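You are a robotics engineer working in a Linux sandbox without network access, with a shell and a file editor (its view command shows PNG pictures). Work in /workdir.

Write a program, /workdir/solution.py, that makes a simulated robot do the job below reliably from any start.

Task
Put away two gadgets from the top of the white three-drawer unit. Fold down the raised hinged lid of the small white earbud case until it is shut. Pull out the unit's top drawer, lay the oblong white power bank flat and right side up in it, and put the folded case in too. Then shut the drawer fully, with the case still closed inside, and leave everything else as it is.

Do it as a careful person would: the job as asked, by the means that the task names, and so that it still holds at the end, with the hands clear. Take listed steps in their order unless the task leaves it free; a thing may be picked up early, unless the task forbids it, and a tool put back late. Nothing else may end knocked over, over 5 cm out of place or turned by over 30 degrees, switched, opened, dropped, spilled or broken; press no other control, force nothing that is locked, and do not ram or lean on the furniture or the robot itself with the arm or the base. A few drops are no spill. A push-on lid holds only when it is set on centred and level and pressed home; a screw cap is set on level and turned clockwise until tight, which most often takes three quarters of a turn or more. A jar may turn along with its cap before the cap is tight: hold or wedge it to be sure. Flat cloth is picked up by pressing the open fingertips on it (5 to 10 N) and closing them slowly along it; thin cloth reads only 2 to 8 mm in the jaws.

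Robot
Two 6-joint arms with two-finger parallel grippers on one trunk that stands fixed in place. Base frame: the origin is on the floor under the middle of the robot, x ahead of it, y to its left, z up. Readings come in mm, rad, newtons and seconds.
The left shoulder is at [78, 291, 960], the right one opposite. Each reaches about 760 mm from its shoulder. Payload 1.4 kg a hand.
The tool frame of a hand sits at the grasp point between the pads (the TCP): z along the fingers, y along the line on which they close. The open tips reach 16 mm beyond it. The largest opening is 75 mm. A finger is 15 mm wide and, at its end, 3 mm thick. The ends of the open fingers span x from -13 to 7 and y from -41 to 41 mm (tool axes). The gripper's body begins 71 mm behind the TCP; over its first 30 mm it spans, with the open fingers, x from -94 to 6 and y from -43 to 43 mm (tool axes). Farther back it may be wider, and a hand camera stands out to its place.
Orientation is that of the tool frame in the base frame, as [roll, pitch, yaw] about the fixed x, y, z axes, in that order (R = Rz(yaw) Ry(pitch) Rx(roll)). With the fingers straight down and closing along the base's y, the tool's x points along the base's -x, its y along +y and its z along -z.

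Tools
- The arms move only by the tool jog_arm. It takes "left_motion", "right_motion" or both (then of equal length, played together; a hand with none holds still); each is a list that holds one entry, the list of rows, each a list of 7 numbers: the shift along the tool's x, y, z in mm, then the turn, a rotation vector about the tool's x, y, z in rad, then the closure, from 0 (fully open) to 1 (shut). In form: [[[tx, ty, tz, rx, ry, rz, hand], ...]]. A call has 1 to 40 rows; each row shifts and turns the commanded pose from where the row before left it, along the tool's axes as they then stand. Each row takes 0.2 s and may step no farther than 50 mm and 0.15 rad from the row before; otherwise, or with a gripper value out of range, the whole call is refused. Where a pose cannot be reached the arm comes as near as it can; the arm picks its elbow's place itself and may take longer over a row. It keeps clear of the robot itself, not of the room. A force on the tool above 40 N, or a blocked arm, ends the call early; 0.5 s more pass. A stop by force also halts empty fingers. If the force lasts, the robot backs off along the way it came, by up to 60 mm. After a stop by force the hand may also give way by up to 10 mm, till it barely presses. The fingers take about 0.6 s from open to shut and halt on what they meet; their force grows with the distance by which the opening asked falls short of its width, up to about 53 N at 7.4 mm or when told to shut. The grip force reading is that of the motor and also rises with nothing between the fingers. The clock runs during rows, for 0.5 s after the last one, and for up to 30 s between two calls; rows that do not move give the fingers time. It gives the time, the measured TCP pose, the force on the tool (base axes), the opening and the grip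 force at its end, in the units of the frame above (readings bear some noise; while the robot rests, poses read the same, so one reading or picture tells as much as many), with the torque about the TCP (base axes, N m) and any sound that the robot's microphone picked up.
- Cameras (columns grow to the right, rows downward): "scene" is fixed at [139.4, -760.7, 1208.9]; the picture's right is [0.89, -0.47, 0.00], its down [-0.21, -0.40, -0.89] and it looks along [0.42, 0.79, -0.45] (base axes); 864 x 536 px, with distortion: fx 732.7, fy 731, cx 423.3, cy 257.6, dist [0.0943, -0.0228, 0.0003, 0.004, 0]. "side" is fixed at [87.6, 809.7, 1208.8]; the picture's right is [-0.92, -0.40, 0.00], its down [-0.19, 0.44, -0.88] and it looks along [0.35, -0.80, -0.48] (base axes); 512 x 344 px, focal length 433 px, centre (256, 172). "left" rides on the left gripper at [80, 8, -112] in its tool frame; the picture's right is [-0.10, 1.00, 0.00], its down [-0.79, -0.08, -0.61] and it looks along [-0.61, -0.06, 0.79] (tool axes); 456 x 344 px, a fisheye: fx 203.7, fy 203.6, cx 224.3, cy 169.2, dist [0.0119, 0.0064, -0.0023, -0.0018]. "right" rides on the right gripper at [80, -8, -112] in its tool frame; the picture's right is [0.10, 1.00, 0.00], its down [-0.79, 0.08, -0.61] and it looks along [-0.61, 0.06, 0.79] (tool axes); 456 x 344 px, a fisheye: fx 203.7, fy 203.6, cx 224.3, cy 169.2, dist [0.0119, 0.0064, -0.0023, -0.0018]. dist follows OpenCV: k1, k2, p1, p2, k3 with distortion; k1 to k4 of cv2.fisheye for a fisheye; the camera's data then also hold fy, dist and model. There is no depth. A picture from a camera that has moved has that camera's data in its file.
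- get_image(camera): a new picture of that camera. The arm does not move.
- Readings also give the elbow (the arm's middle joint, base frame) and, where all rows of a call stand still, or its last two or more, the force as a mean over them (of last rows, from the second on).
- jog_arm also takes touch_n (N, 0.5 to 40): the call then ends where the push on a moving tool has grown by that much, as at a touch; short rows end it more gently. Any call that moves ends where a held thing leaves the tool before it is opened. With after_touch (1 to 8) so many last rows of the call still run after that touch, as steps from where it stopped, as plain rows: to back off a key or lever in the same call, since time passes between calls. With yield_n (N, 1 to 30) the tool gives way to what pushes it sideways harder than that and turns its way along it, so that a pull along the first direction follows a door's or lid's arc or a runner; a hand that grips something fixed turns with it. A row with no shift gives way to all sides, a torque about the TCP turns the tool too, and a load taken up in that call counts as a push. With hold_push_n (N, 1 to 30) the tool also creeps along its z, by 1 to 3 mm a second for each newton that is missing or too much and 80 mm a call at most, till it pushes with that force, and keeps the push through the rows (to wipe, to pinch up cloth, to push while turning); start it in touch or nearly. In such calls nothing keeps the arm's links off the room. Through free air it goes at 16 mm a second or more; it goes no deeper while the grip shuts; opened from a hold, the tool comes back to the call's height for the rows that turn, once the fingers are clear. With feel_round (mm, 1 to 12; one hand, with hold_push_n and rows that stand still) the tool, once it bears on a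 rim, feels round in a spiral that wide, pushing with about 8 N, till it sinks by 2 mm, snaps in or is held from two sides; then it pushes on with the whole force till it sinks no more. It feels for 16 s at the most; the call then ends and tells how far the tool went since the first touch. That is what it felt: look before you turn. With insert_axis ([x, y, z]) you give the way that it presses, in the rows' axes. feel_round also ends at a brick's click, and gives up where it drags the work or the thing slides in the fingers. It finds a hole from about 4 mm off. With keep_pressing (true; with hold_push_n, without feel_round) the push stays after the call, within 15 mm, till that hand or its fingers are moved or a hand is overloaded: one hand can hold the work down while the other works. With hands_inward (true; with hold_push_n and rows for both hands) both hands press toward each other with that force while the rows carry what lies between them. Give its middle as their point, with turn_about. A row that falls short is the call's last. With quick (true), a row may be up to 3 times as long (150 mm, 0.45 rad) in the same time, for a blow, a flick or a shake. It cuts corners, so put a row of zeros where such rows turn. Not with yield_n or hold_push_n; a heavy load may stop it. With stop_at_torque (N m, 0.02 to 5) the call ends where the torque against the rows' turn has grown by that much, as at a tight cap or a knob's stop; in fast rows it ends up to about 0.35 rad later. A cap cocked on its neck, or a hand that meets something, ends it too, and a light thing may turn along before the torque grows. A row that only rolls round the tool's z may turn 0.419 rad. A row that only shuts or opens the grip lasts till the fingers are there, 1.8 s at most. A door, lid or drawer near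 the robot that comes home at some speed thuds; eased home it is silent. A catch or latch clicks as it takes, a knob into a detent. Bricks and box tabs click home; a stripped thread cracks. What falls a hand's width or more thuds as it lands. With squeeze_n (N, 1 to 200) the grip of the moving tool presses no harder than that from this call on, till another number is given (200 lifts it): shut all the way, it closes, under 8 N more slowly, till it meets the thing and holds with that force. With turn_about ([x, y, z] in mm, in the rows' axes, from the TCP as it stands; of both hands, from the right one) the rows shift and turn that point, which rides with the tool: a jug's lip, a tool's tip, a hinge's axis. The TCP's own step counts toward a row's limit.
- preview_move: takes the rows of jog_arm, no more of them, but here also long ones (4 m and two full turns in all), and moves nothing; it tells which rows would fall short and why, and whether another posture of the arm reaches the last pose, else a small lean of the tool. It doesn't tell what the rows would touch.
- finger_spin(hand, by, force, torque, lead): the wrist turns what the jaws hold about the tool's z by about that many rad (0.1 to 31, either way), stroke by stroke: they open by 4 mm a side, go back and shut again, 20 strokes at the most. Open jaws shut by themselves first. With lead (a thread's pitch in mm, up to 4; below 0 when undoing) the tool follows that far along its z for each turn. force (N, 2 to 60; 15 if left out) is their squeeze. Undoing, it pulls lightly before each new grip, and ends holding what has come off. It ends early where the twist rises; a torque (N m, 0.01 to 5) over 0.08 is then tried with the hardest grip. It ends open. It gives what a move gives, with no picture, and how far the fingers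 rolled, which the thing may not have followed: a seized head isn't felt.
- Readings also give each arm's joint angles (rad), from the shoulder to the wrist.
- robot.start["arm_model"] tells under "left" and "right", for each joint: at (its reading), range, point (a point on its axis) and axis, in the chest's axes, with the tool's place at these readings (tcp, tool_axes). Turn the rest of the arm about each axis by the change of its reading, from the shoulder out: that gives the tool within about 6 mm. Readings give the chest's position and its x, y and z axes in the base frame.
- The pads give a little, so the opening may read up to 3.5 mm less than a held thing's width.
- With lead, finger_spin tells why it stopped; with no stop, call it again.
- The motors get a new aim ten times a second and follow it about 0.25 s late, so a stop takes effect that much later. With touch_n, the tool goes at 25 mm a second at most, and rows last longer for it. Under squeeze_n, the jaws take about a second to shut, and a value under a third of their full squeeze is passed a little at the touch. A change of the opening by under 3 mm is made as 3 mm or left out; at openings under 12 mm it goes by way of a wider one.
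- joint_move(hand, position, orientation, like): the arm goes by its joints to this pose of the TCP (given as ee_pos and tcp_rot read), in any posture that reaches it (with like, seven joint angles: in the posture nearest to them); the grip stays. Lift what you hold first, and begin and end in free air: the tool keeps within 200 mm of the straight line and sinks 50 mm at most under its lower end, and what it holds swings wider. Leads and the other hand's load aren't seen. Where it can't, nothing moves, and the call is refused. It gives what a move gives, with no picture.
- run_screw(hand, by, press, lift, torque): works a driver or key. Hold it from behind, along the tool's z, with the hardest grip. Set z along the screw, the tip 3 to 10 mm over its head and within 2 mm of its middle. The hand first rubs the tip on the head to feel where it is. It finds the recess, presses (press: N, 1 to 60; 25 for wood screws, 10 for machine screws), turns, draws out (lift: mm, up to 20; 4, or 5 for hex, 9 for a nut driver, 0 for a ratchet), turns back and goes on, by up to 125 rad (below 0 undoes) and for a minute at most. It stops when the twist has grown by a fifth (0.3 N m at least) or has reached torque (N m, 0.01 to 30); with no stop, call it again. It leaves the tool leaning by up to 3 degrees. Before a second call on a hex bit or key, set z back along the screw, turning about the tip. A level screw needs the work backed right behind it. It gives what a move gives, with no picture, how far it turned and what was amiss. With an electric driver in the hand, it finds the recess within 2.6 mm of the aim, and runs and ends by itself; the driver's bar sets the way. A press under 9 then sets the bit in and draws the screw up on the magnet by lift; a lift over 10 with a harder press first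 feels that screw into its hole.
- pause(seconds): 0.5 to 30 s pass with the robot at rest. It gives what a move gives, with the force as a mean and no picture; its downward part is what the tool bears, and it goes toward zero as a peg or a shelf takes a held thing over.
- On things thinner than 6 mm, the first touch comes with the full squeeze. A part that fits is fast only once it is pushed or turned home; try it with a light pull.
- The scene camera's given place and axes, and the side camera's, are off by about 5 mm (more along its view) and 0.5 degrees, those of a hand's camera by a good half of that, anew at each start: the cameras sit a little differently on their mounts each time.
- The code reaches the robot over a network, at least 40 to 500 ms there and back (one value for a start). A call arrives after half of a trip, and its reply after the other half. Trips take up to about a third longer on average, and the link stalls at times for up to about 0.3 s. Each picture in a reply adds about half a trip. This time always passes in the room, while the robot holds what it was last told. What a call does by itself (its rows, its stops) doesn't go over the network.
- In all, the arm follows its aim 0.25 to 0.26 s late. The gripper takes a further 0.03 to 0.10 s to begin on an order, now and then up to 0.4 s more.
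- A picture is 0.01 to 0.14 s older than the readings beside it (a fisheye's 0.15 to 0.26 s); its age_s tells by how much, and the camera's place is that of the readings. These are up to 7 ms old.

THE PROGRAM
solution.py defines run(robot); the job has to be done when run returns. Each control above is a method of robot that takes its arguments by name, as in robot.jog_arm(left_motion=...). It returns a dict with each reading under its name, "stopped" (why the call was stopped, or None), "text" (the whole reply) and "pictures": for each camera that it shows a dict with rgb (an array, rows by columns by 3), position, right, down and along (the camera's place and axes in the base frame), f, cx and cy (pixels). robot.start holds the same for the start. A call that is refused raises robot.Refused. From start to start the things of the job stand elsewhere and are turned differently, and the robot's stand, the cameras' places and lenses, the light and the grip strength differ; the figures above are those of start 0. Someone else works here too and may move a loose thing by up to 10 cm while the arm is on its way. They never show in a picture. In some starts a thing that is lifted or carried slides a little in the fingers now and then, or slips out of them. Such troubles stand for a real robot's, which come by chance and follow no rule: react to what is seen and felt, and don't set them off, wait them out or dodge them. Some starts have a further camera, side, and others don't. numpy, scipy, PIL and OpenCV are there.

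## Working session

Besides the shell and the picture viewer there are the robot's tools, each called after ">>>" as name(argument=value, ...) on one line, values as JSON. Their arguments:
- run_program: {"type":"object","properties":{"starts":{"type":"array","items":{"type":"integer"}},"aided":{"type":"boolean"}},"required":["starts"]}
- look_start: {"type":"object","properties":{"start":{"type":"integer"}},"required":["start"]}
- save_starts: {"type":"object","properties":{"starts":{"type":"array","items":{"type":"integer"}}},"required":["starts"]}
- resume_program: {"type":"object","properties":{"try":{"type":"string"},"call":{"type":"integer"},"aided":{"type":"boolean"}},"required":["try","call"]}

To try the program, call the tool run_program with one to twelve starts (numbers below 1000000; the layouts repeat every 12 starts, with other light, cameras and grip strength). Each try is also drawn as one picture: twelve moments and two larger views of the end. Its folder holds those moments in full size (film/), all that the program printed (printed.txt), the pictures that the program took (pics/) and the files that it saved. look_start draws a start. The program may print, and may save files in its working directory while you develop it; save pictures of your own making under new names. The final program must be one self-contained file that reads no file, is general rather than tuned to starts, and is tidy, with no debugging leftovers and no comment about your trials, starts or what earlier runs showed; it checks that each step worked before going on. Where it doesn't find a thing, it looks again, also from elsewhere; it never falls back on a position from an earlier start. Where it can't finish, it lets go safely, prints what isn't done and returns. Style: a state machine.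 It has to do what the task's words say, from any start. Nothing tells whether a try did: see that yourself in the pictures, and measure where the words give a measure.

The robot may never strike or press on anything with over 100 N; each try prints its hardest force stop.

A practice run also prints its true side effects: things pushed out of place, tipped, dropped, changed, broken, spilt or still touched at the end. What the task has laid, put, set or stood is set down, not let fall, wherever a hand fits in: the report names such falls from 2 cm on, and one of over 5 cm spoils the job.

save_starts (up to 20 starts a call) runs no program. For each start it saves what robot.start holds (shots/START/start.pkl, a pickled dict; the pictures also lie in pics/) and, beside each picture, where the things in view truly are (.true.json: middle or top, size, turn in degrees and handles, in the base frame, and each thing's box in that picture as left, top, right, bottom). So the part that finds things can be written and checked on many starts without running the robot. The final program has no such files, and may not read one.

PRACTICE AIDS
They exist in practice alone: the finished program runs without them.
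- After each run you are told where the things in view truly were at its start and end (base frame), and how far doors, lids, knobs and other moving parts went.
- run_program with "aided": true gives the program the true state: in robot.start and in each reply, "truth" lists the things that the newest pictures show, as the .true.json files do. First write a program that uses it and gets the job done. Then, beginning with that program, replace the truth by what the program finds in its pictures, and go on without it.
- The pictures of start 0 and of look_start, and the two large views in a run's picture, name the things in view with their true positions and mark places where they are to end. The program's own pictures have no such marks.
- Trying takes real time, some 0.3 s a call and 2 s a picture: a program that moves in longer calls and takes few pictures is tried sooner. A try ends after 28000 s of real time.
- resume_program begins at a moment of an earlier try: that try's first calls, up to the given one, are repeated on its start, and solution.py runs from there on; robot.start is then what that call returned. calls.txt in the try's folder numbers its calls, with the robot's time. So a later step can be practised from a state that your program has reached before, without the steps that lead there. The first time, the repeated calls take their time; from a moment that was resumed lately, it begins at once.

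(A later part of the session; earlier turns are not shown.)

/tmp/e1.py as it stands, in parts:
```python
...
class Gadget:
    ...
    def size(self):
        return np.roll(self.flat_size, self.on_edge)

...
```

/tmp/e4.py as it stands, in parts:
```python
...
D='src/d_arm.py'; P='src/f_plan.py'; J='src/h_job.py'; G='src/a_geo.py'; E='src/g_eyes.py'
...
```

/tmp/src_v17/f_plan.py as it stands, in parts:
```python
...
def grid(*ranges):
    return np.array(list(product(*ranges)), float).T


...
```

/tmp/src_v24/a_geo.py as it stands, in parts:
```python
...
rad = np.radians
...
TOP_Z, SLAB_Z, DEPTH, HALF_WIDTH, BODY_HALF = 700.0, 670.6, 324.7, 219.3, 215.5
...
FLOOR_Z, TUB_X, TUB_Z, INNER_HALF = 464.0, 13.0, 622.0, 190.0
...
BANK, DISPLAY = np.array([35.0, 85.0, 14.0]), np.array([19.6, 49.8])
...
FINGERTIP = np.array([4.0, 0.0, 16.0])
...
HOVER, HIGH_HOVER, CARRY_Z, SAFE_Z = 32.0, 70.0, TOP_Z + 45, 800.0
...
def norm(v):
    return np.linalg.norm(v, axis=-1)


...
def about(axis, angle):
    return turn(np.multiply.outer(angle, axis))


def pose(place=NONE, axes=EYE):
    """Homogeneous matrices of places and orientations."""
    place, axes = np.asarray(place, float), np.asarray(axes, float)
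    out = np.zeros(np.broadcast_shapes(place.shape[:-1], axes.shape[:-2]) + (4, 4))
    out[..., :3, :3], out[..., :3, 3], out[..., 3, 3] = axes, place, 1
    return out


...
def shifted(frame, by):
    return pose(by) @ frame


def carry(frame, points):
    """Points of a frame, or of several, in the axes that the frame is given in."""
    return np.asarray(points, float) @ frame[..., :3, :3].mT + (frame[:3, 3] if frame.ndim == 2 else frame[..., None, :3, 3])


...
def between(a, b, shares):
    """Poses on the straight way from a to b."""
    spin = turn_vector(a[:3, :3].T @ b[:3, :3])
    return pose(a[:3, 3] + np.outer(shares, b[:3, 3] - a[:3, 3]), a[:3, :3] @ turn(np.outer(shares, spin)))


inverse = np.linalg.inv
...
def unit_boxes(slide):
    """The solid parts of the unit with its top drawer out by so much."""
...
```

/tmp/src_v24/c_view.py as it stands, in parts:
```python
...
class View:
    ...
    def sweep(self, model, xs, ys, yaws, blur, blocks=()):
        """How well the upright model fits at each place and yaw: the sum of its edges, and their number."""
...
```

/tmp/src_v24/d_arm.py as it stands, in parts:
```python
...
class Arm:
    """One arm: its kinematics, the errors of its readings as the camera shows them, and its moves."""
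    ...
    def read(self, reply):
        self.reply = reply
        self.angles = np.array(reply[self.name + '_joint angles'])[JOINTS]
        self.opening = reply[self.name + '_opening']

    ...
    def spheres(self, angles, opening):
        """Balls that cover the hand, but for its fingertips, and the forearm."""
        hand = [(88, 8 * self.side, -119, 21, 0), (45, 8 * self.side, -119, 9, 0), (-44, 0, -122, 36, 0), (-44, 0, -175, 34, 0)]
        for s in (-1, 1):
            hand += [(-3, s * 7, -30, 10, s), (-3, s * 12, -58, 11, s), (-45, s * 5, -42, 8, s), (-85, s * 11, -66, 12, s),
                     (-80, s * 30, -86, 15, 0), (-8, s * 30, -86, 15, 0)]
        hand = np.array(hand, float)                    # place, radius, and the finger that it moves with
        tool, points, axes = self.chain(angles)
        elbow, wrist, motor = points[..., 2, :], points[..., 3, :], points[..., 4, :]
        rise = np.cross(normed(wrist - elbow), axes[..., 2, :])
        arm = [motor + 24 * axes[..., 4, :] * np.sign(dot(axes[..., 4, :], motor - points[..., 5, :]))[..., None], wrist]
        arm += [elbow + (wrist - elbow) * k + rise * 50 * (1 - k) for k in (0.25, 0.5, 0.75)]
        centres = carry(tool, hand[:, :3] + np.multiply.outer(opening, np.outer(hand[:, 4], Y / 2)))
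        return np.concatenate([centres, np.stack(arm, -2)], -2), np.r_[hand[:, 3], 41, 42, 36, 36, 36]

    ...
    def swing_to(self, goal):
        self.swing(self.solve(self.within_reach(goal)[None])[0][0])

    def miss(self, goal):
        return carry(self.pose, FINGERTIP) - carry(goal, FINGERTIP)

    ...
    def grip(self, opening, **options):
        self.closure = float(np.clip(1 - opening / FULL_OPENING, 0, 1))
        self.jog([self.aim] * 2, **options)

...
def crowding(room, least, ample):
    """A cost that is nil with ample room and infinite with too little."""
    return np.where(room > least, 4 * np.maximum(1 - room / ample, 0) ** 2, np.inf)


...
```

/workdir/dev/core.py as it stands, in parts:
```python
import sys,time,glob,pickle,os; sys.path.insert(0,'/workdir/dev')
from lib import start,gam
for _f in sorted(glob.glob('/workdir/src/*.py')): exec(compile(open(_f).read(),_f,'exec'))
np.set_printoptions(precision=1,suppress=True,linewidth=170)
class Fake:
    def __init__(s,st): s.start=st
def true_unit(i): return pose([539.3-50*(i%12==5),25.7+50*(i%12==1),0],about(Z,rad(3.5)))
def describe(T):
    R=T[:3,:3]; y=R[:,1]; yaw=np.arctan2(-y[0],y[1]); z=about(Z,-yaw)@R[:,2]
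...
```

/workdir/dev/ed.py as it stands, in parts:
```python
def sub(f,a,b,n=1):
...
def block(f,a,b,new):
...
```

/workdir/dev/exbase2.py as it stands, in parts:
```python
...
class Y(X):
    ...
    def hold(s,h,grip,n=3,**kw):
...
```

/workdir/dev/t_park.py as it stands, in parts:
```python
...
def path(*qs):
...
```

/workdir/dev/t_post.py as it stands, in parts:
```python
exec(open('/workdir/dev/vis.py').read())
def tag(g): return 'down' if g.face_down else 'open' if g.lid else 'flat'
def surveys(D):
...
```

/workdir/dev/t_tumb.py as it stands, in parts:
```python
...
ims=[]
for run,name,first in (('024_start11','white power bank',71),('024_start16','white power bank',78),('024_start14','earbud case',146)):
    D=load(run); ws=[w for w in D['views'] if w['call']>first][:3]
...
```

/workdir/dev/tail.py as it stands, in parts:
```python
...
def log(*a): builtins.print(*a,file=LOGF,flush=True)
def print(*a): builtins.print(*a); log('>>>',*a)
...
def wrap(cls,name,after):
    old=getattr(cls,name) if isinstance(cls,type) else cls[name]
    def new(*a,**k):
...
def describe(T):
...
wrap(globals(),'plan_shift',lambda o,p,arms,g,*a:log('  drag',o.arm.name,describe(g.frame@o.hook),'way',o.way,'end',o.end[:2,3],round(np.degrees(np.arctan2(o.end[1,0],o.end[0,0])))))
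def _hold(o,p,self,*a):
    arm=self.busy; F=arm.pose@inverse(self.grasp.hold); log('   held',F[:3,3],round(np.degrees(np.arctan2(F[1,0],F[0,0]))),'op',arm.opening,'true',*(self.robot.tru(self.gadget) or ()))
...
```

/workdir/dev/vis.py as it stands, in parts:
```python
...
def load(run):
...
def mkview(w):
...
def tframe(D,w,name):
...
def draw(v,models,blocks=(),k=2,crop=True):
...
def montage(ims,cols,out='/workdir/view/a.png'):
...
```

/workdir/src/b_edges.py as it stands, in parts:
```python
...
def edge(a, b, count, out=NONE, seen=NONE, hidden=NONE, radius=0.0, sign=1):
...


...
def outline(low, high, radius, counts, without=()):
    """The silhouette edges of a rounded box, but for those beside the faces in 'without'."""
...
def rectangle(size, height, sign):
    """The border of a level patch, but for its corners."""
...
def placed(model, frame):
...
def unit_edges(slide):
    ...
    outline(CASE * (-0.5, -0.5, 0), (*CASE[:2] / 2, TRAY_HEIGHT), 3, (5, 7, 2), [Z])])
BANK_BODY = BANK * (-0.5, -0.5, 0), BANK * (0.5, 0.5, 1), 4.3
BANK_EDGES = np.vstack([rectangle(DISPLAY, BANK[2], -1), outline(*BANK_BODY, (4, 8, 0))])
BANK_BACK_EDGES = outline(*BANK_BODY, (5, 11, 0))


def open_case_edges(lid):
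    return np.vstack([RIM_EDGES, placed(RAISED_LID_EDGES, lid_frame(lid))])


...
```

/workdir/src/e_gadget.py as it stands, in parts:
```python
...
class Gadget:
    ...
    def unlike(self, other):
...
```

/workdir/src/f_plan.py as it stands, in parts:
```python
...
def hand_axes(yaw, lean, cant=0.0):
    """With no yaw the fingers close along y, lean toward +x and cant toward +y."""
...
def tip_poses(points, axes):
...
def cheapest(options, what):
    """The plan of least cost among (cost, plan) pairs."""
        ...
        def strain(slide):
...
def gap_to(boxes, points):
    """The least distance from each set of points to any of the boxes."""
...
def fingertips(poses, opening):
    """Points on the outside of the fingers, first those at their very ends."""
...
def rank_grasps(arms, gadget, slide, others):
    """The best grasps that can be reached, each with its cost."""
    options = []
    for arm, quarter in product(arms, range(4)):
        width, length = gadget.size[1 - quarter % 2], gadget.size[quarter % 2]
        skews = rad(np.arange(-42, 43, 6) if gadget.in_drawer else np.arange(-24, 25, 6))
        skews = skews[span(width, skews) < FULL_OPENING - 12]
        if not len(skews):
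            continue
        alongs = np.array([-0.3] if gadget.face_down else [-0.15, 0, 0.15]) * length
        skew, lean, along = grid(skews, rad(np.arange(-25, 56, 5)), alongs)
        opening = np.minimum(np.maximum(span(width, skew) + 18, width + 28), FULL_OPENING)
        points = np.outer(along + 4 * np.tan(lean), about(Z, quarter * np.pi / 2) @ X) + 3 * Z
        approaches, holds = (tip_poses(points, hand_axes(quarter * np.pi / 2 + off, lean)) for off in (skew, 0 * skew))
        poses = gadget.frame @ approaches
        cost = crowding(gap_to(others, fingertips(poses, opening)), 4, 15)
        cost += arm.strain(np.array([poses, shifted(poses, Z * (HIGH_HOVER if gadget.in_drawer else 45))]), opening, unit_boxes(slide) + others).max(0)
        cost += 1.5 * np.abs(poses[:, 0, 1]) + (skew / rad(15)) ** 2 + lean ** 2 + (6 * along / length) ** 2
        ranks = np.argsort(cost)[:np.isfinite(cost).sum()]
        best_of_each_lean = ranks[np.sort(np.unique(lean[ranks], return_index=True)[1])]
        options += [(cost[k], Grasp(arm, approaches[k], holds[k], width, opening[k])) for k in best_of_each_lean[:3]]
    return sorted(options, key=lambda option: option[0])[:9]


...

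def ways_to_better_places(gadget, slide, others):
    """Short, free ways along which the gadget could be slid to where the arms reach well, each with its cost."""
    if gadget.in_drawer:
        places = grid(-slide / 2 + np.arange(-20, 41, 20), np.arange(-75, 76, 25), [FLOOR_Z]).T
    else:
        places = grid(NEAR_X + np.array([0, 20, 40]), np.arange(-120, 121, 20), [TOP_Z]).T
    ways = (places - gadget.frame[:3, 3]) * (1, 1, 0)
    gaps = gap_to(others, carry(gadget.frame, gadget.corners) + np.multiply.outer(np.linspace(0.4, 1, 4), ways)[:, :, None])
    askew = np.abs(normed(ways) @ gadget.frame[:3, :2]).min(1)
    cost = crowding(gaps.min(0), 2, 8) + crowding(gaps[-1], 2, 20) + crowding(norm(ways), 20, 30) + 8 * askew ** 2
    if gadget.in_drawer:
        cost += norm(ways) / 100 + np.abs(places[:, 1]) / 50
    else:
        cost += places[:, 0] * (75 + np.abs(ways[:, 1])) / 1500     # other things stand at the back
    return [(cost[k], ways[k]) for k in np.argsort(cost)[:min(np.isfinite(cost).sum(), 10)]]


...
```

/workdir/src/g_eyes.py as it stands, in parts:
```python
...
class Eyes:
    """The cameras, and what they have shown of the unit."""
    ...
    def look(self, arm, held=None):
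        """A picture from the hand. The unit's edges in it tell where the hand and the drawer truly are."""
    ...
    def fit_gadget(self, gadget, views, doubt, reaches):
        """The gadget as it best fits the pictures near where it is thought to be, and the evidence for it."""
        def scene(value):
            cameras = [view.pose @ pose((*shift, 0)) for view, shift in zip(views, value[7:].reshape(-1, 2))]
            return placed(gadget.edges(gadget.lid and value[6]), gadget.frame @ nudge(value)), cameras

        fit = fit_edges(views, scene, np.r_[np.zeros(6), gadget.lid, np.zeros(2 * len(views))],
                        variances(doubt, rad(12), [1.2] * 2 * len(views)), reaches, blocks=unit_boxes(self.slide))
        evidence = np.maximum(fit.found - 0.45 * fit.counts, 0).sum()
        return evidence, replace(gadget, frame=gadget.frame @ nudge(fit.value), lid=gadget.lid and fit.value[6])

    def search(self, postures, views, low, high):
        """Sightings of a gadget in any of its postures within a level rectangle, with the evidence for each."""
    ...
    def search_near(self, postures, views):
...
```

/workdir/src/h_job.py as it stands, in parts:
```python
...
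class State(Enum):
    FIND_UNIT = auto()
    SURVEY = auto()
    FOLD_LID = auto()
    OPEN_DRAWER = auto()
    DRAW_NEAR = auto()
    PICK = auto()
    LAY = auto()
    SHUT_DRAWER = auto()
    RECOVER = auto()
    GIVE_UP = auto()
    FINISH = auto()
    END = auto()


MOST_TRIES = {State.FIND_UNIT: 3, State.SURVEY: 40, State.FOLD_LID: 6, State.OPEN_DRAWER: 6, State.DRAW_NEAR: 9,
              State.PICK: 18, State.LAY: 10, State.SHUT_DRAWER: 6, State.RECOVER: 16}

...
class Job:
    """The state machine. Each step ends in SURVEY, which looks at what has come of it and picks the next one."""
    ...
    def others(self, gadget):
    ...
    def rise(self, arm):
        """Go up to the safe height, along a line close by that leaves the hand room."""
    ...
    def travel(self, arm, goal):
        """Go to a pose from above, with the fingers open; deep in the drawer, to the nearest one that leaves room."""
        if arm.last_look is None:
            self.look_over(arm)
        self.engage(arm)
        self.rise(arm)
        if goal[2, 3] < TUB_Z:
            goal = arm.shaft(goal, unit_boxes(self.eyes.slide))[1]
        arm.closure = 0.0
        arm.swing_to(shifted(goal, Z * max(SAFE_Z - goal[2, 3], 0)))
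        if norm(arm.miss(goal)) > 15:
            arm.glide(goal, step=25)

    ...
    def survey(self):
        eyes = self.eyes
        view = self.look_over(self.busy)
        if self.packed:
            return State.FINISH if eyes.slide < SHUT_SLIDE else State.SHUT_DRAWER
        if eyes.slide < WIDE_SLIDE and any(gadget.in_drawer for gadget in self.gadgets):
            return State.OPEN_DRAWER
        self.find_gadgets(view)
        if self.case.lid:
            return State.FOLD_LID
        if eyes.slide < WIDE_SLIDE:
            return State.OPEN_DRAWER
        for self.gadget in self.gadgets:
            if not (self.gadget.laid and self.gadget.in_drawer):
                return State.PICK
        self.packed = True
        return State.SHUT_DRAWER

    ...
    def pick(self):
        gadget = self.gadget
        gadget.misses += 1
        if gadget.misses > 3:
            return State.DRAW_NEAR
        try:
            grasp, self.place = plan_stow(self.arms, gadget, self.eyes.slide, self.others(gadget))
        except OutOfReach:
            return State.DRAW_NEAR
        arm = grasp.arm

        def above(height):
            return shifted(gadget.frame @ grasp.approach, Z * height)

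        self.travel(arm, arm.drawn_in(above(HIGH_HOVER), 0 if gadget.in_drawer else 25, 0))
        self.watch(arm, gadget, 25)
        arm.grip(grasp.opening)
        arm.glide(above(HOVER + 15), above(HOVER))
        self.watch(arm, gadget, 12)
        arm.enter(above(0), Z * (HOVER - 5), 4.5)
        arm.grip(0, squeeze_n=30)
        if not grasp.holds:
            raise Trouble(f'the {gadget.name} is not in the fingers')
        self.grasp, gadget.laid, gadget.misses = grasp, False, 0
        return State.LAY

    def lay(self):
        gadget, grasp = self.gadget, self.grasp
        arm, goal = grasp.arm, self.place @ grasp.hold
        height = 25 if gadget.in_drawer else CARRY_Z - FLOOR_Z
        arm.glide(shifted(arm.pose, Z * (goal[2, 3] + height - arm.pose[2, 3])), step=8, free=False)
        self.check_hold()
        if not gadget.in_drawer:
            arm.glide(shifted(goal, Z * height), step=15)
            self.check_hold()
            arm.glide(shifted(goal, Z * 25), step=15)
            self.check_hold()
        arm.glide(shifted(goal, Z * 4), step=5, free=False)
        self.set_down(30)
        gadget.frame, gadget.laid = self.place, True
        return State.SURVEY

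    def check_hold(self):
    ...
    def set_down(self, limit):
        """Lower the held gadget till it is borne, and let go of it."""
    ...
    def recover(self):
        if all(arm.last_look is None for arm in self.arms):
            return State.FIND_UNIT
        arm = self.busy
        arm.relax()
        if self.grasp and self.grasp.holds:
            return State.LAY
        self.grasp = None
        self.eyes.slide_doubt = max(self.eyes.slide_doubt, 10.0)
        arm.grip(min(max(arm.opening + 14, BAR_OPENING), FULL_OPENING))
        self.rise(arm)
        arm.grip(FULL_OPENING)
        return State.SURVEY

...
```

```bash
cd /workdir; cat > /tmp/e3.py <<'E'
import sys; sys.path.insert(0,'/workdir/dev')
from ed import *
sub('src/f_plan.py','''def ways_to_better_places''','''def plan_turn(grasp, slide, others):
    """Tool poses that lead the free end of the held power bank under the top, then up and over its front edge."""
    y, low_lean, high_lean = grid(np.arange(-140, 141, 20), rad(np.arange(10, 46, 5)), rad(np.arange(35, 51, 5)))
    raised = 0.8 * BANK[1] * np.maximum(np.sin(low_lean - np.arccos(-grasp.hold[2, 2])), 0)
    stations = ((-100, SLAB_Z - 25 - raised, low_lean), (-35, SLAB_Z - 25 - raised, low_lean),
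                (-25, TOP_Z + 22, high_lean), (60, TOP_Z + 10, high_lean))
    poses = np.array([tip_poses(np.stack(np.broadcast_arrays(x, y, z), -1), hand_axes(0, lean)) for x, z, lean in stations])
    cost = grasp.arm.strain(poses, grasp.width, unit_boxes(slide) + others).sum(0) + np.abs(y) / 200
    cost += crowding(gap_to(others, fingertips(poses[-1], grasp.opening)), 15, 50)
    return cheapest(zip(cost, poses.swapaxes(0, 1)), 'turn the power bank over')


def ways_to_better_places''')
sub('src/h_job.py','''    LAY = auto()
''','''    TURN_OVER = auto()
    LAY = auto()
''')
sub('src/h_job.py','''State.PICK: 18, State.LAY: 10,''','''State.PICK: 18, State.TURN_OVER: 5, State.LAY: 10,''')
sub('src/h_job.py','''            if not (self.gadget.laid and self.gadget.in_drawer):''','''            if not (self.gadget.laid and self.gadget.in_drawer):''')
sub('src/h_job.py','''        self.grasp, gadget.laid, gadget.misses = grasp, False, 0
        return State.LAY
''','''        self.grasp, gadget.laid, gadget.misses = grasp, False, 0
        return State.TURN_OVER if gadget.face_down else State.LAY

    def turn_over(self):
        """Hold the power bank lightly by one end, and let the edge of the top swing it round in the fingers."""
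        arm = self.grasp.arm
        entry, *sweep = plan_turn(self.grasp, self.eyes.slide, self.others(self.bank))
        self.rise(arm)
        arm.swing_to(shifted(entry, Z * (SAFE_Z - entry[2, 3])))
        self.check_hold()
        arm.glide(entry, step=15)
        self.check_hold()
        arm.grip(0, squeeze_n=12)
        arm.glide(*sweep, step=5, free=False)
        self.bank.frame = pose(carry(sweep[-1], FINGERTIP) - 25 * X, about(Z, np.pi / 2))
        self.set_down(30)
        return State.SURVEY
''')
sub('src/h_job.py','''        gadget.frame, gadget.laid = self.place, True
''','''        gadget.frame, gadget.laid, gadget.fallen = self.place, True, False
''')
sub('src/h_job.py','''        if self.grasp and self.grasp.holds:
            return State.LAY
        self.grasp = None
''','''        if self.grasp and self.grasp.holds:
            return State.TURN_OVER if self.gadget.face_down else State.LAY
        if self.grasp:
            self.grasp, self.gadget.fallen = None, True
''')
sub('dev/tail.py','''def _hold(''','''wrap(globals(),'plan_turn',lambda o,*a:log('  turn',*[describe(p) for p in o]))
def _hold(''')
E
python3 /tmp/e3.py
cat > dev/inj_turn.py <<'E'

def inject(job):
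    job.bank.fallen=True; job.case.lid=0
    old=Arm.glide
    def glide(arm,*goals,**k):
        def tell(tag):
            job.robot.get_image(camera='scene'); job.robot.get_image(camera=arm.name); o=job.robot.T['white power bank']; c=carry(inverse(job.robot.U),o['centre'])
            print(tag,'op',arm.opening,'F',arm.reply[arm.name+'_force'],'centre in tool',carry(inverse(arm.pose),c),'tilt',o['tilt'],'tip',carry(arm.pose,FINGERTIP))
        if len(goals)==3 and job.grasp and job.gadget.face_down and k.get('step')==5:
            tell('entry'); last=arm.pose
            for g,n in zip(goals,(1,3,4)):
                for p in between(last,g,(np.arange(n)+1)/n): old(arm,p,**k); tell('sweep')
                last=g
        else: old(arm,*goals,**k)
    Arm.glide=glide
    Job.lay=lambda self:State.END
E
cat dev/tail.py dev/inj_turn.py > dev/tmp_tail.py; dev/build.sh tmp_tail
```

```text
1607 solution.py
```

>>> resume_program(try="024_start11", call=79, aided=true)

```text
start 11: the program ran to its end; ended at 1222 s after 484 calls; force stops 0; side effects: power bank tipped; picture: runs/027_start11/film.png
truly, at the start (base frame, mm): earbud case lid middle [619.0, -40.0, 741.0], turned to 100.0 degrees (shut 0.0, open 100.0); white unit top drawer middle [625.0, 31.0, 531.0], slid to 12.0 (shut 0.0, open 240.0); white power bank middle [600.0, 80.0, 707.0], turned -90.0 degrees; white unit top drawer top [688.0, 35.0, 464.0], turned -87.0 degrees; earbud case middle [590.0, -40.0, 709.0], turned -90.0 degrees; microphone cable middle [362.0, -268.0, 1264.0]; microphone arm lower link middle [671.0, -211.0, 990.0], turned to -0.0 degrees (shut -10.0, open 25.0); microphone arm swivel middle [665.0, -209.0, 788.0], turned to 0.0 degrees (shut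 -50.0, open 35.0)
truly, at the end (base frame, mm): earbud case lid middle [590.0, -41.0, 721.0], turned to -0.0 degrees (shut 0.0, open 100.0); white unit top drawer middle [455.0, 21.0, 531.0], slid to 182.6 (shut 0.0, open 240.0); white power bank middle [429.0, 149.0, 471.0], turned -114.0 degrees; white unit top drawer top [518.0, 25.0, 464.0], turned -87.0 degrees; earbud case middle [590.0, -41.0, 709.0], turned -90.0 degrees; microphone cable middle [362.0, -268.0, 1264.0]; microphone arm swivel middle [665.0, -209.0, 788.0], turned to 0.0 degrees (shut -50.0, open 35.0); microphone arm lower link middle [671.0, -211.0, 990.0], turned to -0.0 degrees (shut -10.0, open 25.0); headphone plug middle [734.0, -426.0, 765.0], turned -88.0 degrees
truly, parts that move: earbud case lid turns from 0 (shut) to 100 (open) degrees: 100 at the start, -0 to 100 on the way, -0 at the end; white unit top drawer slides from 0 (shut) to 240 (open) mm: 12 at the start, 12 to 214.5 on the way, 182.6 at the end; microphone arm lower link turns from -10 (shut) to 25 (open) degrees: -0 at the start, -0 to -0 on the way, -0 at the end; microphone arm swivel turns from -50 (shut) to 35 (open) degrees: 0 at the start, 0 to 0 on the way, 0 at the end; white unit middle drawer slides from 0 (shut) to 240 (open) mm: 0 at the start, 0 to 0 on the way, 0 at the end; white unit bottom drawer slides from 0 (shut) to 240 (open) mm: 0 at the start, 0 to 0 on the way, 0 at the end; audio interface dim key slides from 0 (shut) to 2 (open) mm: -0 at the start, -0 to -0 on the way, -0 at the end
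PICK: the power bank is not where it was
TURN_OVER: the left arm was stopped: stopped in row 5 (left hand): the held thing left the tool; the commanded pose is now the measured one
TURN_OVER: the left arm was stopped: stopped in row 7 (left hand): the held thing left the tool; the commanded pose is now the measured one
PICK: the power bank is not where it was
PICK: the power bank is not where it was
PICK: the left hand does not get to its place
DRAW_NEAR: the left hand does not get to its place
DRAW_NEAR: the left hand does not get to its place
PICK: the left hand does not get to its place
PICK: the left hand does not get to its place
PICK: the left hand does not get to its place
DRAW_NEAR: the left hand does not get to its place
DRAW_NEAR: the left hand does not get to its place
PICK: the left hand does not get to its place
Not done: laying the power bank in the drawer, laying the earbud case in the drawer, shutting the drawer fully.
```

```bash
cd /workdir; cut -c1-200 runs/027_start11/log.txt | sed -n '1,100p' | grep -v "^SURVEY\|UNSEEN bank 0/0"
```

```text
anchored [-0.  0.  0. -0. -0.  0.]
anchored [0. 0. 0. 0. 0. 0.]
FIND_UNIT #5 t=166.1
 look#11 right share 0.77 n 94 d [-2.2 -8.   0.1] [ 1.   1.8 -1.7] slide 213.7 true 214.4
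   seen bank 22/9 [-123.1   24.8  463.3] -46 0 down true [-121.    23.1  464. ] -46 180 
   seen case 32/9 [ 47.2 -69.  699.8] -4 0 true [ 46.7 -70.3 700. ] -4 0 -0.0
PICK #12 t=181.3
  plan left [-105.7   41.   482.8] yaw -118 lean 10 cant -0 -> [-105.7   41.   482.8] yaw -118 lean 10 cant -0
 look#18 left share 0.96 n 96 d [-5.8 10.8 -2. ] [ 0.3  2.8 -4.5] slide 212.9 true 214.4
 look#22 left share 1.00 n 2 d [0. 0. 0.] [-0. -0. -0.] slide 212.9 true 214.4
   seen bank 6/0 [-131.    17.3  463.5] -45 0 down true [-121.    23.1  464. ] -46 180 
 look#26 left share 0.00 n 0 d [ 0.7 -0.6  0.3] [-0.1 -0.   0. ] slide 212.9 true 214.4
>>> PICK: the power bank is not where it was
RECOVER #26 t=224.2
 look#33 left share 0.95 n 91 d [-0.5 -1.1 -1.1] [0.1 0.3 0.1] slide 212.7 true 214.5
   seen bank 23/2 [-122.2   23.4  463.5] -46 0 down true [-122.    23.2  464. ] -46 180 
   UNSEEN case 14/4 [ 46.8 -72.4 699.9] -5 0 true [ 46.7 -70.3 700. ] -4 0 -0.0
   UNSEEN case 14/5 [ 46.  -72.2 700.1] -5 0 true [ 46.7 -70.3 700. ] -4 0 -0.0
 look#37 left share 0.81 n 73 d [-0.3 -0.5  0.3] [0.2 0.1 0.2] slide 212.7 true 214.5
   seen case 33/3 [ 47.7 -72.7 699.2] -4 0 true [ 46.7 -70.3 700. ] -4 0 -0.0
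PICK #38 t=250.7
  plan left [-104.9   39.7  483. ] yaw -118 lean 10 cant -0 -> [-104.9   39.7  483. ] yaw -118 lean 10 cant -0
 look#42 left share 1.00 n 2 d [0.5 0.7 0. ] [-0.   0.  -0.1] slide 212.7 true 214.5
   seen bank 8/0 [-132.9   20.1  463.2] -46 0 down true [-122.    23.2  464. ] -46 180 
 look#46 left share 0.00 n 0 d [ 0.6 -0.6  0.3] [-0.1 -0.  -0. ] slide 212.7 true 214.5
  entered #47 t=272.8 miss [ 0.6 -0.9  0.6] F [-4.0, 2.6, 4.5] op 64.6 q3 1.03
  gripped #48 t=275.0 [-115.4   36.7  465.2] F [-1.8, 0.8, 3.7] op 34.6 q3 1.01
TURN_OVER #48 t=275.0
  turn [-105.9   40.   632.3] yaw -0 lean 35 cant 0 [-40.9  40.  632.3] yaw -0 lean 35 cant 0 [-30.9  40.  737.4] yaw -0 lean 35 cant 0 [ 54.1  40.  725.4] yaw -0 lean 35 cant 0
   !! 49 277.7 None stopped in row 5 (left hand): the held thing left the tool; the commanded pose is now the measured one
>>> TURN_OVER: the left arm was stopped: stopped in row 5 (left hand): the held thing left the tool; the commanded pose is now the measured one
RECOVER #49 t=277.7
 look#56 left share 0.88 n 108 d [ 0.2 -0.3  0.2] [ 0.   0.1 -0.2] slide 212.7 true 214.5
   seen bank 17/0 [-120.4   22.8  463.6] -29 0 down true [-119.   22.  464.] -28 180 
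   UNSEEN case 15/2 [ 46.8 -72.9 699.8] -5 0 true [ 46.7 -70.3 700. ] -4 0 -0.0
   UNSEEN case 15/2 [ 46.8 -72.8 699.8] -5 0 true [ 46.7 -70.3 700. ] -4 0 -0.0
 look#60 left share 0.81 n 73 d [-0.9 -0.  -0.4] [ 0.1 -0.1  0.2] slide 212.7 true 214.5
   seen case 35/3 [ 48.1 -73.  698.8] -5 0 true [ 46.7 -70.3 700. ] -4 0 -0.0
PICK #61 t=304.2
  plan left [-108.5   43.3  483. ] yaw -107 lean 10 cant 0 -> [-108.5   43.3  483. ] yaw -107 lean 10 cant 0
 look#65 left share 1.00 n 4 d [0. 0. 0.] [-0. -0. -0.] slide 212.7 true 214.5
   UNSEEN bank 3/0 [-126.3   25.5  463.5] -29 0 down true [-119.   22.  464.] -28 180 
 look#69 left share 0.00 n 0 d [ 0.3 -0.3 -0.1] [-0.1 -0.   0. ] slide 212.7 true 214.5
   UNSEEN bank 1/0 [-129.6   25.7  463.4] -32 0 down true [-119.   22.  464.] -28 180 
  entered #70 t=325.0 miss [0.3 0.4 1.4] F [-3.0, 2.9, 4.3] op 64.8 q3 1.02
  gripped #71 t=327.3 [-107.7   45.3  466.8] F [-3.8, 3.8, 4.4] op 34.7 q3 1.00
TURN_OVER #71 t=327.3
  turn [-105.9   40.   632.3] yaw -0 lean 35 cant 0 [-40.9  40.  632.3] yaw -0 lean 35 cant 0 [-30.9  40.  737.4] yaw -0 lean 35 cant 0 [ 54.1  40.  725.4] yaw -0 lean 35 cant 0
   !! 72 330.6 None stopped in row 7 (left hand): the held thing left the tool; the commanded pose is now the measured one
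>>> TURN_OVER: the left arm was stopped: stopped in row 7 (left hand): the held thing left the tool; the commanded pose is now the measured one
RECOVER #72 t=330.6
 look#79 left share 0.88 n 109 d [ 0.8 -0.6  0.1] [-0.1 -0.  -0.4] slide 212.8 true 214.5
   UNSEEN bank 3/1 [-103.    49.3  463.9] -27 0 down true [-96.7  59.7 464. ] -28 180 
   seen bank 21/10 [-97.2  60.3 463.6] -27 0 down true [-96.7  59.7 464. ] -28 180 
   UNSEEN case 14/4 [ 46.  -72.7 699.9] -6 0 true [ 46.7 -70.3 700. ] -4 0 -0.0
   UNSEEN case 14/4 [ 46.7 -72.6 699.7] -6 0 true [ 46.7 -70.3 700. ] -4 0 -0.0
 look#83 left share 0.78 n 72 d [-0.1 -0.5 -0.6] [ 0.1 -0.   0.2] slide 212.8 true 214.5
   seen case 35/2 [ 47.3 -72.8 699.2] -4 0 true [ 46.7 -70.3 700. ] -4 0 -0.0
PICK #84 t=359.6
  plan left [-88.   78.6 482.1] yaw -117 lean -5 cant 0 -> [-88.   78.6 482.1] yaw -117 lean -5 cant 0
 look#88 left share 1.00 n 2 d [0. 0. 0.] [-0. -0.  0.] slide 212.8 true 214.5
   seen bank 10/0 [-105.7   60.6  463.3] -28 0 down true [-96.7  59.7 464. ] -28 180 
 look#92 left share 0.00 n 0 d [0. 0. 0.] [ 0. -0.  0.] slide 212.8 true 214.5
>>> PICK: the power bank is not where it was
RECOVER #92 t=379.2
 look#99 left share 0.86 n 111 d [0.6 0.8 0.1] [-0.2  0.  -0.3] slide 212.9 true 214.5
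   seen bank 19/9 [-134.5  128.6  463.7] -27 0 down true [-133.5  129.1  464. ] -28 180 
   UNSEEN case 16/7 [ 47.2 -73.4 699.7] -5 0 true [ 46.7 -70.3 700. ] -4 0 -0.0
   UNSEEN case 16/6 [ 47.4 -73.4 699.7] -5 0 true [ 46.7 -70.3 700. ] -4 0 -0.0
 look#103 left share 0.78 n 72 d [-0.7 -0.9 -0.4] [0.2 0.  0.3] slide 212.9 true 214.5
   seen case 36/4 [ 47.7 -73.  699.1] -4 0 true [ 46.7 -70.3 700. ] -4 0 -0.0
PICK #104 t=407.8
  plan left [-123.3  150.5  483.1] yaw -93 lean 15 cant 0 -> [-123.3  150.5  483.1] yaw -93 lean 15 cant 0
 look#108 left share 0.91 n 18 d [ 0.8 -0.4  0.2] [-0.1 -0.   0. ] slide 212.9 true 214.5
>>> PICK: the power bank is not where it was
RECOVER #108 t=419.4
 look#115 left share 0.92 n 106 d [1.3 0.7 1. ] [-0.3 -0.1 -0.5] slide 213.4 true 214.5
   seen bank 18/0 [-134.6  128.5  463.7] -28 0 down true [-133.5  129.1  464. ] -28 180 
   UNSEEN case 14/7 [ 45.8 -73.5 699.9] -6 0 true [ 46.7 -70.3 700. ] -4 0 -0.0
   UNSEEN case 14/6 [ 45.8 -73.5 699.9] -6 0 true [ 46.7 -70.3 700. ] -4 0 -0.0
 look#119 left share 0.82 n 73 d [-0.4 -0.1 -2.3] [0.  0.3 0.4] slide 213.4 true 214.5
   seen case 34/3 [ 46.9 -73.6 699.3] -4 0 true [ 46.7 -70.3 700. ] -4 0 -0.0
PICK #120 t=445.8
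  plan left [-123.2  150.5  483.2] yaw -94 lean 15 cant 0 -> [-123.2  150.5  483.2] yaw -94 lean 15 cant 0
 look#124 left share 0.89 n 18 d [0. 0. 0.] [-0.  0. -0.] slide 213.4 true 214.5
 look#128 left share 1.00 n 7 d [0. 0. 0.] [-0. -0.  0.] slide 213.4 true 214.5
>>> PICK: the left hand does not get to its place
```

```bash
cd /workdir; cat > dev/t_show4.py <<'E'
exec(open('/workdir/dev/vis.py').read())
ims=[]
for a in sys.argv[1:]:
    run,c=a.split(':'); D=load(run)
    for w in D['views']:
        if w['call']==int(c) and 'mount' in w:
            v=mkview(w); M=[unit_edges(w['slide'])]
            if 'white power bank' in w['truth']: M.append(placed(BANK_BACK_EDGES,tframe(D,w,'white power bank')))
            ims.append(draw(v,M,unit_boxes(w['slide']),k=1.5))
montage(ims,2)
E
python3 dev/t_show4.py 027_start11:22 027_start11:26 027_start11:65 027_start11:69 027_start11:108 027_start11:128
```

```text
(no output)
```

View /workdir/view/a.png

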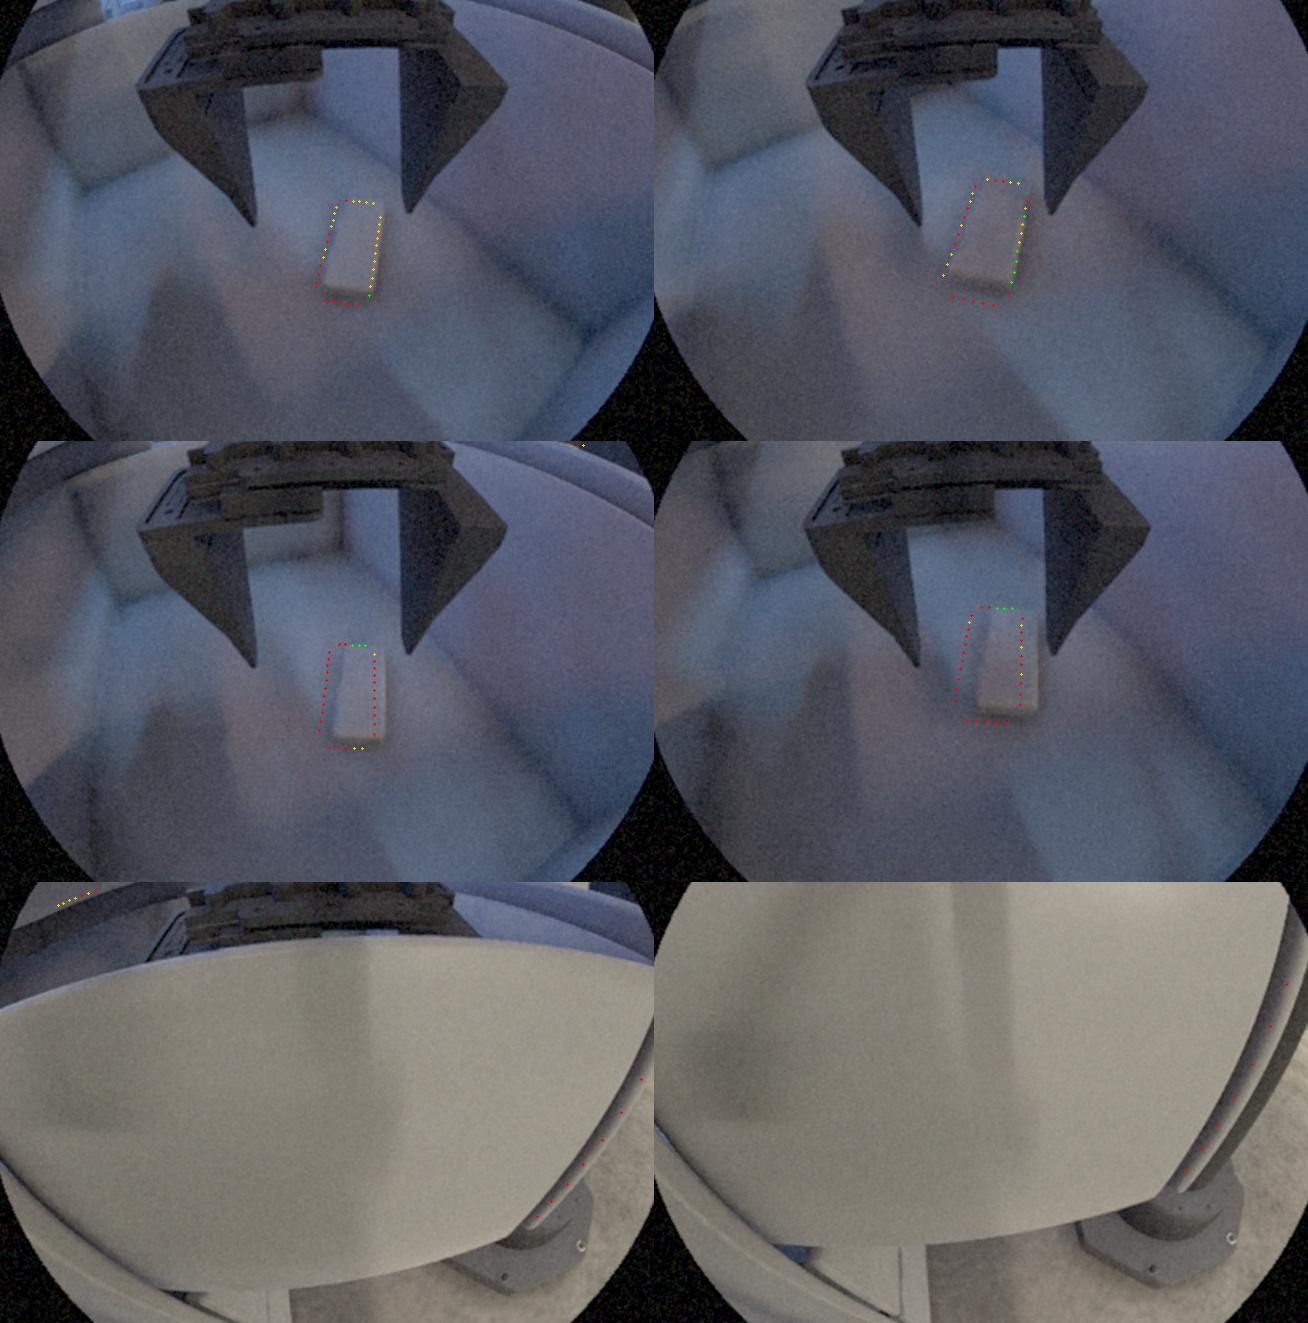

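```bash
cd /workdir; cat > dev/t_back.py <<'E'
exec(open('/workdir/dev/t_post.py').read().split("def one")[0])
def rect(size,h,sp):
    rows=[]
    for k,s in product((0,1),(-1,1)):
        middle,half=s*EYE[k]*size[k]/2+Z*h,EYE[1-k]*(size[1-k]/2-3)
        rows.append(edge(middle-half,middle+half,int(size[1-k]/sp),s*EYE[k],Z,sign=1))
    return np.vstack(rows)
models={'sil':BANK_BACK_EDGES,'rect1':rect(BANK[:2]-1,13,5),'rect2.5':rect(BANK[:2]-2.5,12.7,5),'rect4':rect(BANK[:2]-4,13.5,5),
 'plate':outline((-17.5,-42.5,8),(17.5,42.5,14),2.9,(6,16,0))}
print(*models)
D=load('027_start11'); D2=load('024_start16'); D3=load('024_start9')
sets=[(D,[w]) for w in D['views'] if w['call'] in (22,26,42,46,65,69,88,92)]+[(D,ws) for ws in list(surveys(D))[:5]]+[(D2,ws) for ws in surveys(D2) if 78<ws[0]['call']<100]+[(D3,ws) for ws in surveys(D3) if 80<ws[0]['call']<150]
for d,ws in sets:
    w=ws[-1]; T=tframe(d,w,'white power bank'); e=Eyes(None,[]); e.slide=w['slide']; out=[]
    V=[mkview(u) for u in ws]
    for n,M in models.items():
        BANK_BACK_EDGES=M; g=Gadget('b',BANK,frame=T,face_down=True)
        S=e.search_near([g],V); ev,b=max(S,key=lambda s:s[0]); riv=max((m for m,o in S if o.unlike(b)),default=0)
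        out.append(f'{ev:3.0f}/{riv:2.0f} {str(carry(inverse(T),b.frame[:3,3])):17s}')
    ev=max(s[0] for s in e.search_near([Gadget('b',BANK,frame=T)],V))
    print(f'{ws[0]["call"]:3d}',len(ws),*out,f'up {ev:.0f}')
E
python3 dev/t_back.py
```

```text
sil rect1 rect2.5 rect4 plate
 22 1   6/ 0 [ -2.8 -11.5  -0.6]  14/ 0 [-3.  -5.7 -0.8]   17/ 1 [-3.6 -4.4  0. ]   16/ 0 [-4.2 -2.6  0.8]   11/ 0 [-2.7 -7.9 -1.2]  up 0
 26 1   0/ 0 [ -1.5 -16.2  -0.7]   0/ 0 [-2.3 -9.6 -0.5]    2/ 0 [-2.6 -8.8 -0. ]    4/ 0 [-3.  -5.3  0.8]    0/ 0 [ -1.8 -11.   -1. ] up 0
 42 1   7/ 0 [-5.6  0.2 -0.1]   11/ 0 [-5.6 -4.5 -1.3]   16/ 0 [-6.1 -3.1 -0.6]   16/ 0 [-6.7 -2.1 -0.5]   12/ 0 [-5.4 -6.8 -1.2]  up 0
 46 1   0/ 0 [ -5.1 -11.5  -0.2]   0/ 0 [-5.1 -7.6 -0.3]    1/ 0 [-5.8 -6.9 -0.2]    0/ 0 [-6.5 -2.8  0.5]    2/ 0 [-4.  -9.6 -0.7]  up 0
 65 1   5/ 0 [-8.1 -8.8 -0.7]   15/ 1 [-8.8 -3.9 -2.1]   23/ 4 [-9.  -2.3 -1. ]   16/ 1 [-9.1 -0.7 -0.2]   10/ 0 [-9.  -5.6 -1.9]  up 0
 69 1   0/ 0 [-10.2  -6.1  -0.9]   4/ 0 [-10.3   1.2   0.1]  11/ 0 [-10.9   1.6   0.4]  16/ 3 [-11.4  -1.   -0.4]   0/ 0 [-11.6  -3.4  -1.6] up 0
 88 1  10/ 0 [-8.3 -3.3 -0.7]   15/ 5 [-8.2 -3.  -0.3]   15/ 1 [-8.1  1.3  0.7]    7/ 0 [-7.4  1.5  0.8]   13/ 1 [-8.3 -3.2 -1.2]  up 0
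 92 1  11/ 3 [-8.4 -5.6 -1. ]    9/ 1 [-7.5 -6.7 -0.8]   14/ 4 [-7.6 -3.7  0. ]   12/ 4 [-6.8 -2.9  1.1]   11/ 5 [-6.  -6.8  1.1]  up 0
 11 2  22/ 0 [-2.6 -0.3 -0.7]   35/ 0 [-2.2 -0.5 -0.9]   36/ 0 [-2.1 -0.3 -0.4]   37/ 0 [-1.9 -0.7 -0.1]   31/ 0 [-2.3 -0.4 -1. ]  up 0
 33 2  23/ 1 [-0.4 -0.  -0.5]   37/ 8 [-0.1 -0.2 -0.8]   39/ 7 [-0.   0.3 -0.5]   35/ 3 [ 0.   0.2 -0.4]   32/ 8 [-0.2 -0.4 -0.7]  up 0
 37 2  11/ 4 [-2.  -1.9 -0.1]   16/ 4 [-0.8 -3.2  0.1]   17/ 0 [-0.5 -2.6  0.3]   13/ 0 [-0.1 -2.5  0.3]   16/ 3 [-1.5 -2.4 -0.2]  up 0
 56 2  20/ 0 [-1.4  0.1 -0.5]   34/ 0 [-1.7 -0.2 -0.6]   36/ 0 [-1.5  0.4 -0.4]   32/ 0 [-1.4  0.4 -0.4]   28/ 0 [-1.7 -0.4 -0.6]  up 1
 60 2  11/ 2 [-2.9 -1.1 -0. ]   18/ 0 [-3.  -1.6 -0.1]   17/ 0 [-2.5 -1.2  0.1]   11/ 0 [-1.9 -1.4  0.2]   15/ 0 [-3.  -1.5 -0.1]  up 0
 85 3  22/ 3 [-0.3  0.7 -0.5]   67/14 [-0.9  0.6 -1.3]   68/16 [-0.8  0.3 -0.9]   63/16 [-1.1  0.5 -0.6]   59/ 8 [-0.8 -0.2 -0.5]  up 0
 90 3  15/ 3 [-0.5  1.3 -0.2]   43/12 [-1.4  0.9 -1.1]   43/12 [-1.1 -0.2 -1. ]   42/11 [-1.3  0.1 -0.8]   38/ 5 [-1.1 -0.2 -0.2]  up 0
 95 3  29/ 2 [-0.2  0.9 -0.6]   64/ 9 [-1.2  1.3 -1.2]   66/ 8 [-1.2  0.8 -0.6]   62/11 [-1.2  0.2 -0.6]   56/ 7 [-0.9  0.2 -0.6]  up 0
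 86 3  21/ 0 [-1.   0.5 -0.5]   49/ 5 [-1.1  0.3 -1. ]   49/ 2 [-1.1  0.6 -0.5]   49/ 1 [-1.2  0.9 -0.4]   43/ 1 [-0.9 -1.4 -0.4]  up 42
112 3  22/ 0 [-0.6  0.5 -0.3]   47/ 0 [-0.7  0.4 -1. ]   48/ 0 [-0.8  1.6 -0.2]   50/ 4 [-0.8  1.3 -0.3]   43/ 0 [-0.6  1.2 -0.3]  up 42
143 3  24/ 0 [-0.2  0.7 -0.2]   57/ 2 [-0.   0.6 -1. ]   60/ 2 [-0.2  0.8 -0.4]   59/ 0 [-0.4  0.9 -0.4]   51/ 0 [ 0.3  0.5 -0.5]  up 54
148 3  19/ 0 [-0.2  0.7 -0.2]   54/ 2 [ 0.2  0.5 -1. ]   53/ 3 [ 0.   1.4 -0.5]   54/ 5 [-0.2  1.6 -0.5]   49/ 1 [ 0.4  0.3 -0.4]  up 51
```

```bash
cd /workdir; cat > /tmp/e4.py <<'E'
import sys; sys.path.insert(0,'/workdir/dev')
from ed import *
block('src/b_edges.py','BANK_BODY =','\n\ndef open_case_edges','''BANK_EDGES = np.vstack([
    rectangle(DISPLAY, BANK[2], -1),
    outline(BANK * (-0.5, -0.5, 0), BANK * (0.5, 0.5, 1), 4.3, (4, 8, 0))])
BANK_BACK_EDGES = rectangle(BANK[:2] - 2.5, BANK[2] - 1.3, 1)
''')
sub('src/g_eyes.py','''        evidence = np.maximum(fit.found - 0.45 * fit.counts, 0).sum()
''','''        evidence = np.maximum(fit.found - 0.45 * fit.counts, 0).sum()
        if gadget.face_down:                    # the bare outline fits the other face as well
            evidence /= 2
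''')
sub('src/d_arm.py','''        hand = [(88, 8 * self.side, -119, 21, 0), (45, 8 * self.side, -119, 9, 0), (-44, 0, -122, 36, 0), (-44, 0, -175, 34, 0)]
''','''        hand = [(x, 8 * self.side, -119, radius, 0) for x, radius in ((88, 21), (45, 9), (15, 9))]
        hand += [(-44, 0, -122, 36, 0), (-44, 0, -175, 34, 0)]
''')
sub('src/f_plan.py','[-0.3] if gadget.face_down','[-0.27] if gadget.face_down')
sub('src/h_job.py','''        if norm(arm.miss(goal)) > 15:
''','''        if goal[2, 3] < TUB_Z:
            self.eyes.look(arm)
        if norm(arm.miss(goal)) > 15:
''')
E
python3 /tmp/e4.py; sed -i "s/^models={.*/models={'rect2.5':rect(BANK[:2]-2.5,12.7,5),'uns':unsigned(rect(BANK[:2]-2.5,12.7,5)),'rect3':rect(BANK[:2]-3.2,13,5),/; s/^ 'plate'.*/}/" dev/t_back.py; python3 dev/t_back.py | head -10; dev/build.sh tmp_tail
```

```text
rect2.5 uns rect3
 22 1   8/ 0 [-3.6 -4.4  0. ]    8/ 0 [-3.6 -4.4  0. ]    7/ 0 [-3.9 -3.6  0.3]  up 0
 26 1   1/ 0 [-2.6 -8.8 -0. ]    4/ 0 [-2.7 -7.5  0. ]    1/ 0 [-2.8 -8.   0.3]  up 0
 42 1   8/ 0 [-6.1 -3.1 -0.6]    8/ 0 [-6.1 -3.1 -0.6]   10/ 1 [-6.4 -2.6 -0.6]  up 0
 46 1   0/ 0 [-5.8 -6.9 -0.2]    2/ 0 [-5.8  1.8 -0.2]    0/ 0 [-6.1 -6.   0.4]  up 0
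 65 1  11/ 2 [-9.  -2.3 -1. ]   11/ 2 [-9.  -2.3 -1. ]   10/ 2 [-9.  -1.6 -0.7]  up 0
 69 1   5/ 0 [-10.9   1.6   0.4]   4/ 1 [-10.9   1.7   0.5]   8/ 1 [-11.3  -1.8  -0.8] up 0
 88 1   7/ 0 [-8.1  1.3  0.7]    8/ 0 [-8.1  1.3  0.7]    5/ 0 [-8.   1.8  0.9]  up 0
 92 1   7/ 2 [-7.6 -3.7  0. ]    7/ 2 [-7.6 -3.7  0. ]    7/ 2 [-7.2 -3.2  0.7]  up 0
 11 2  18/ 0 [-2.1 -0.3 -0.4]   18/ 0 [-2.1 -0.4 -0.4]   19/ 0 [-2.  -0.5 -0.3]  up 0
1613 solution.py
```

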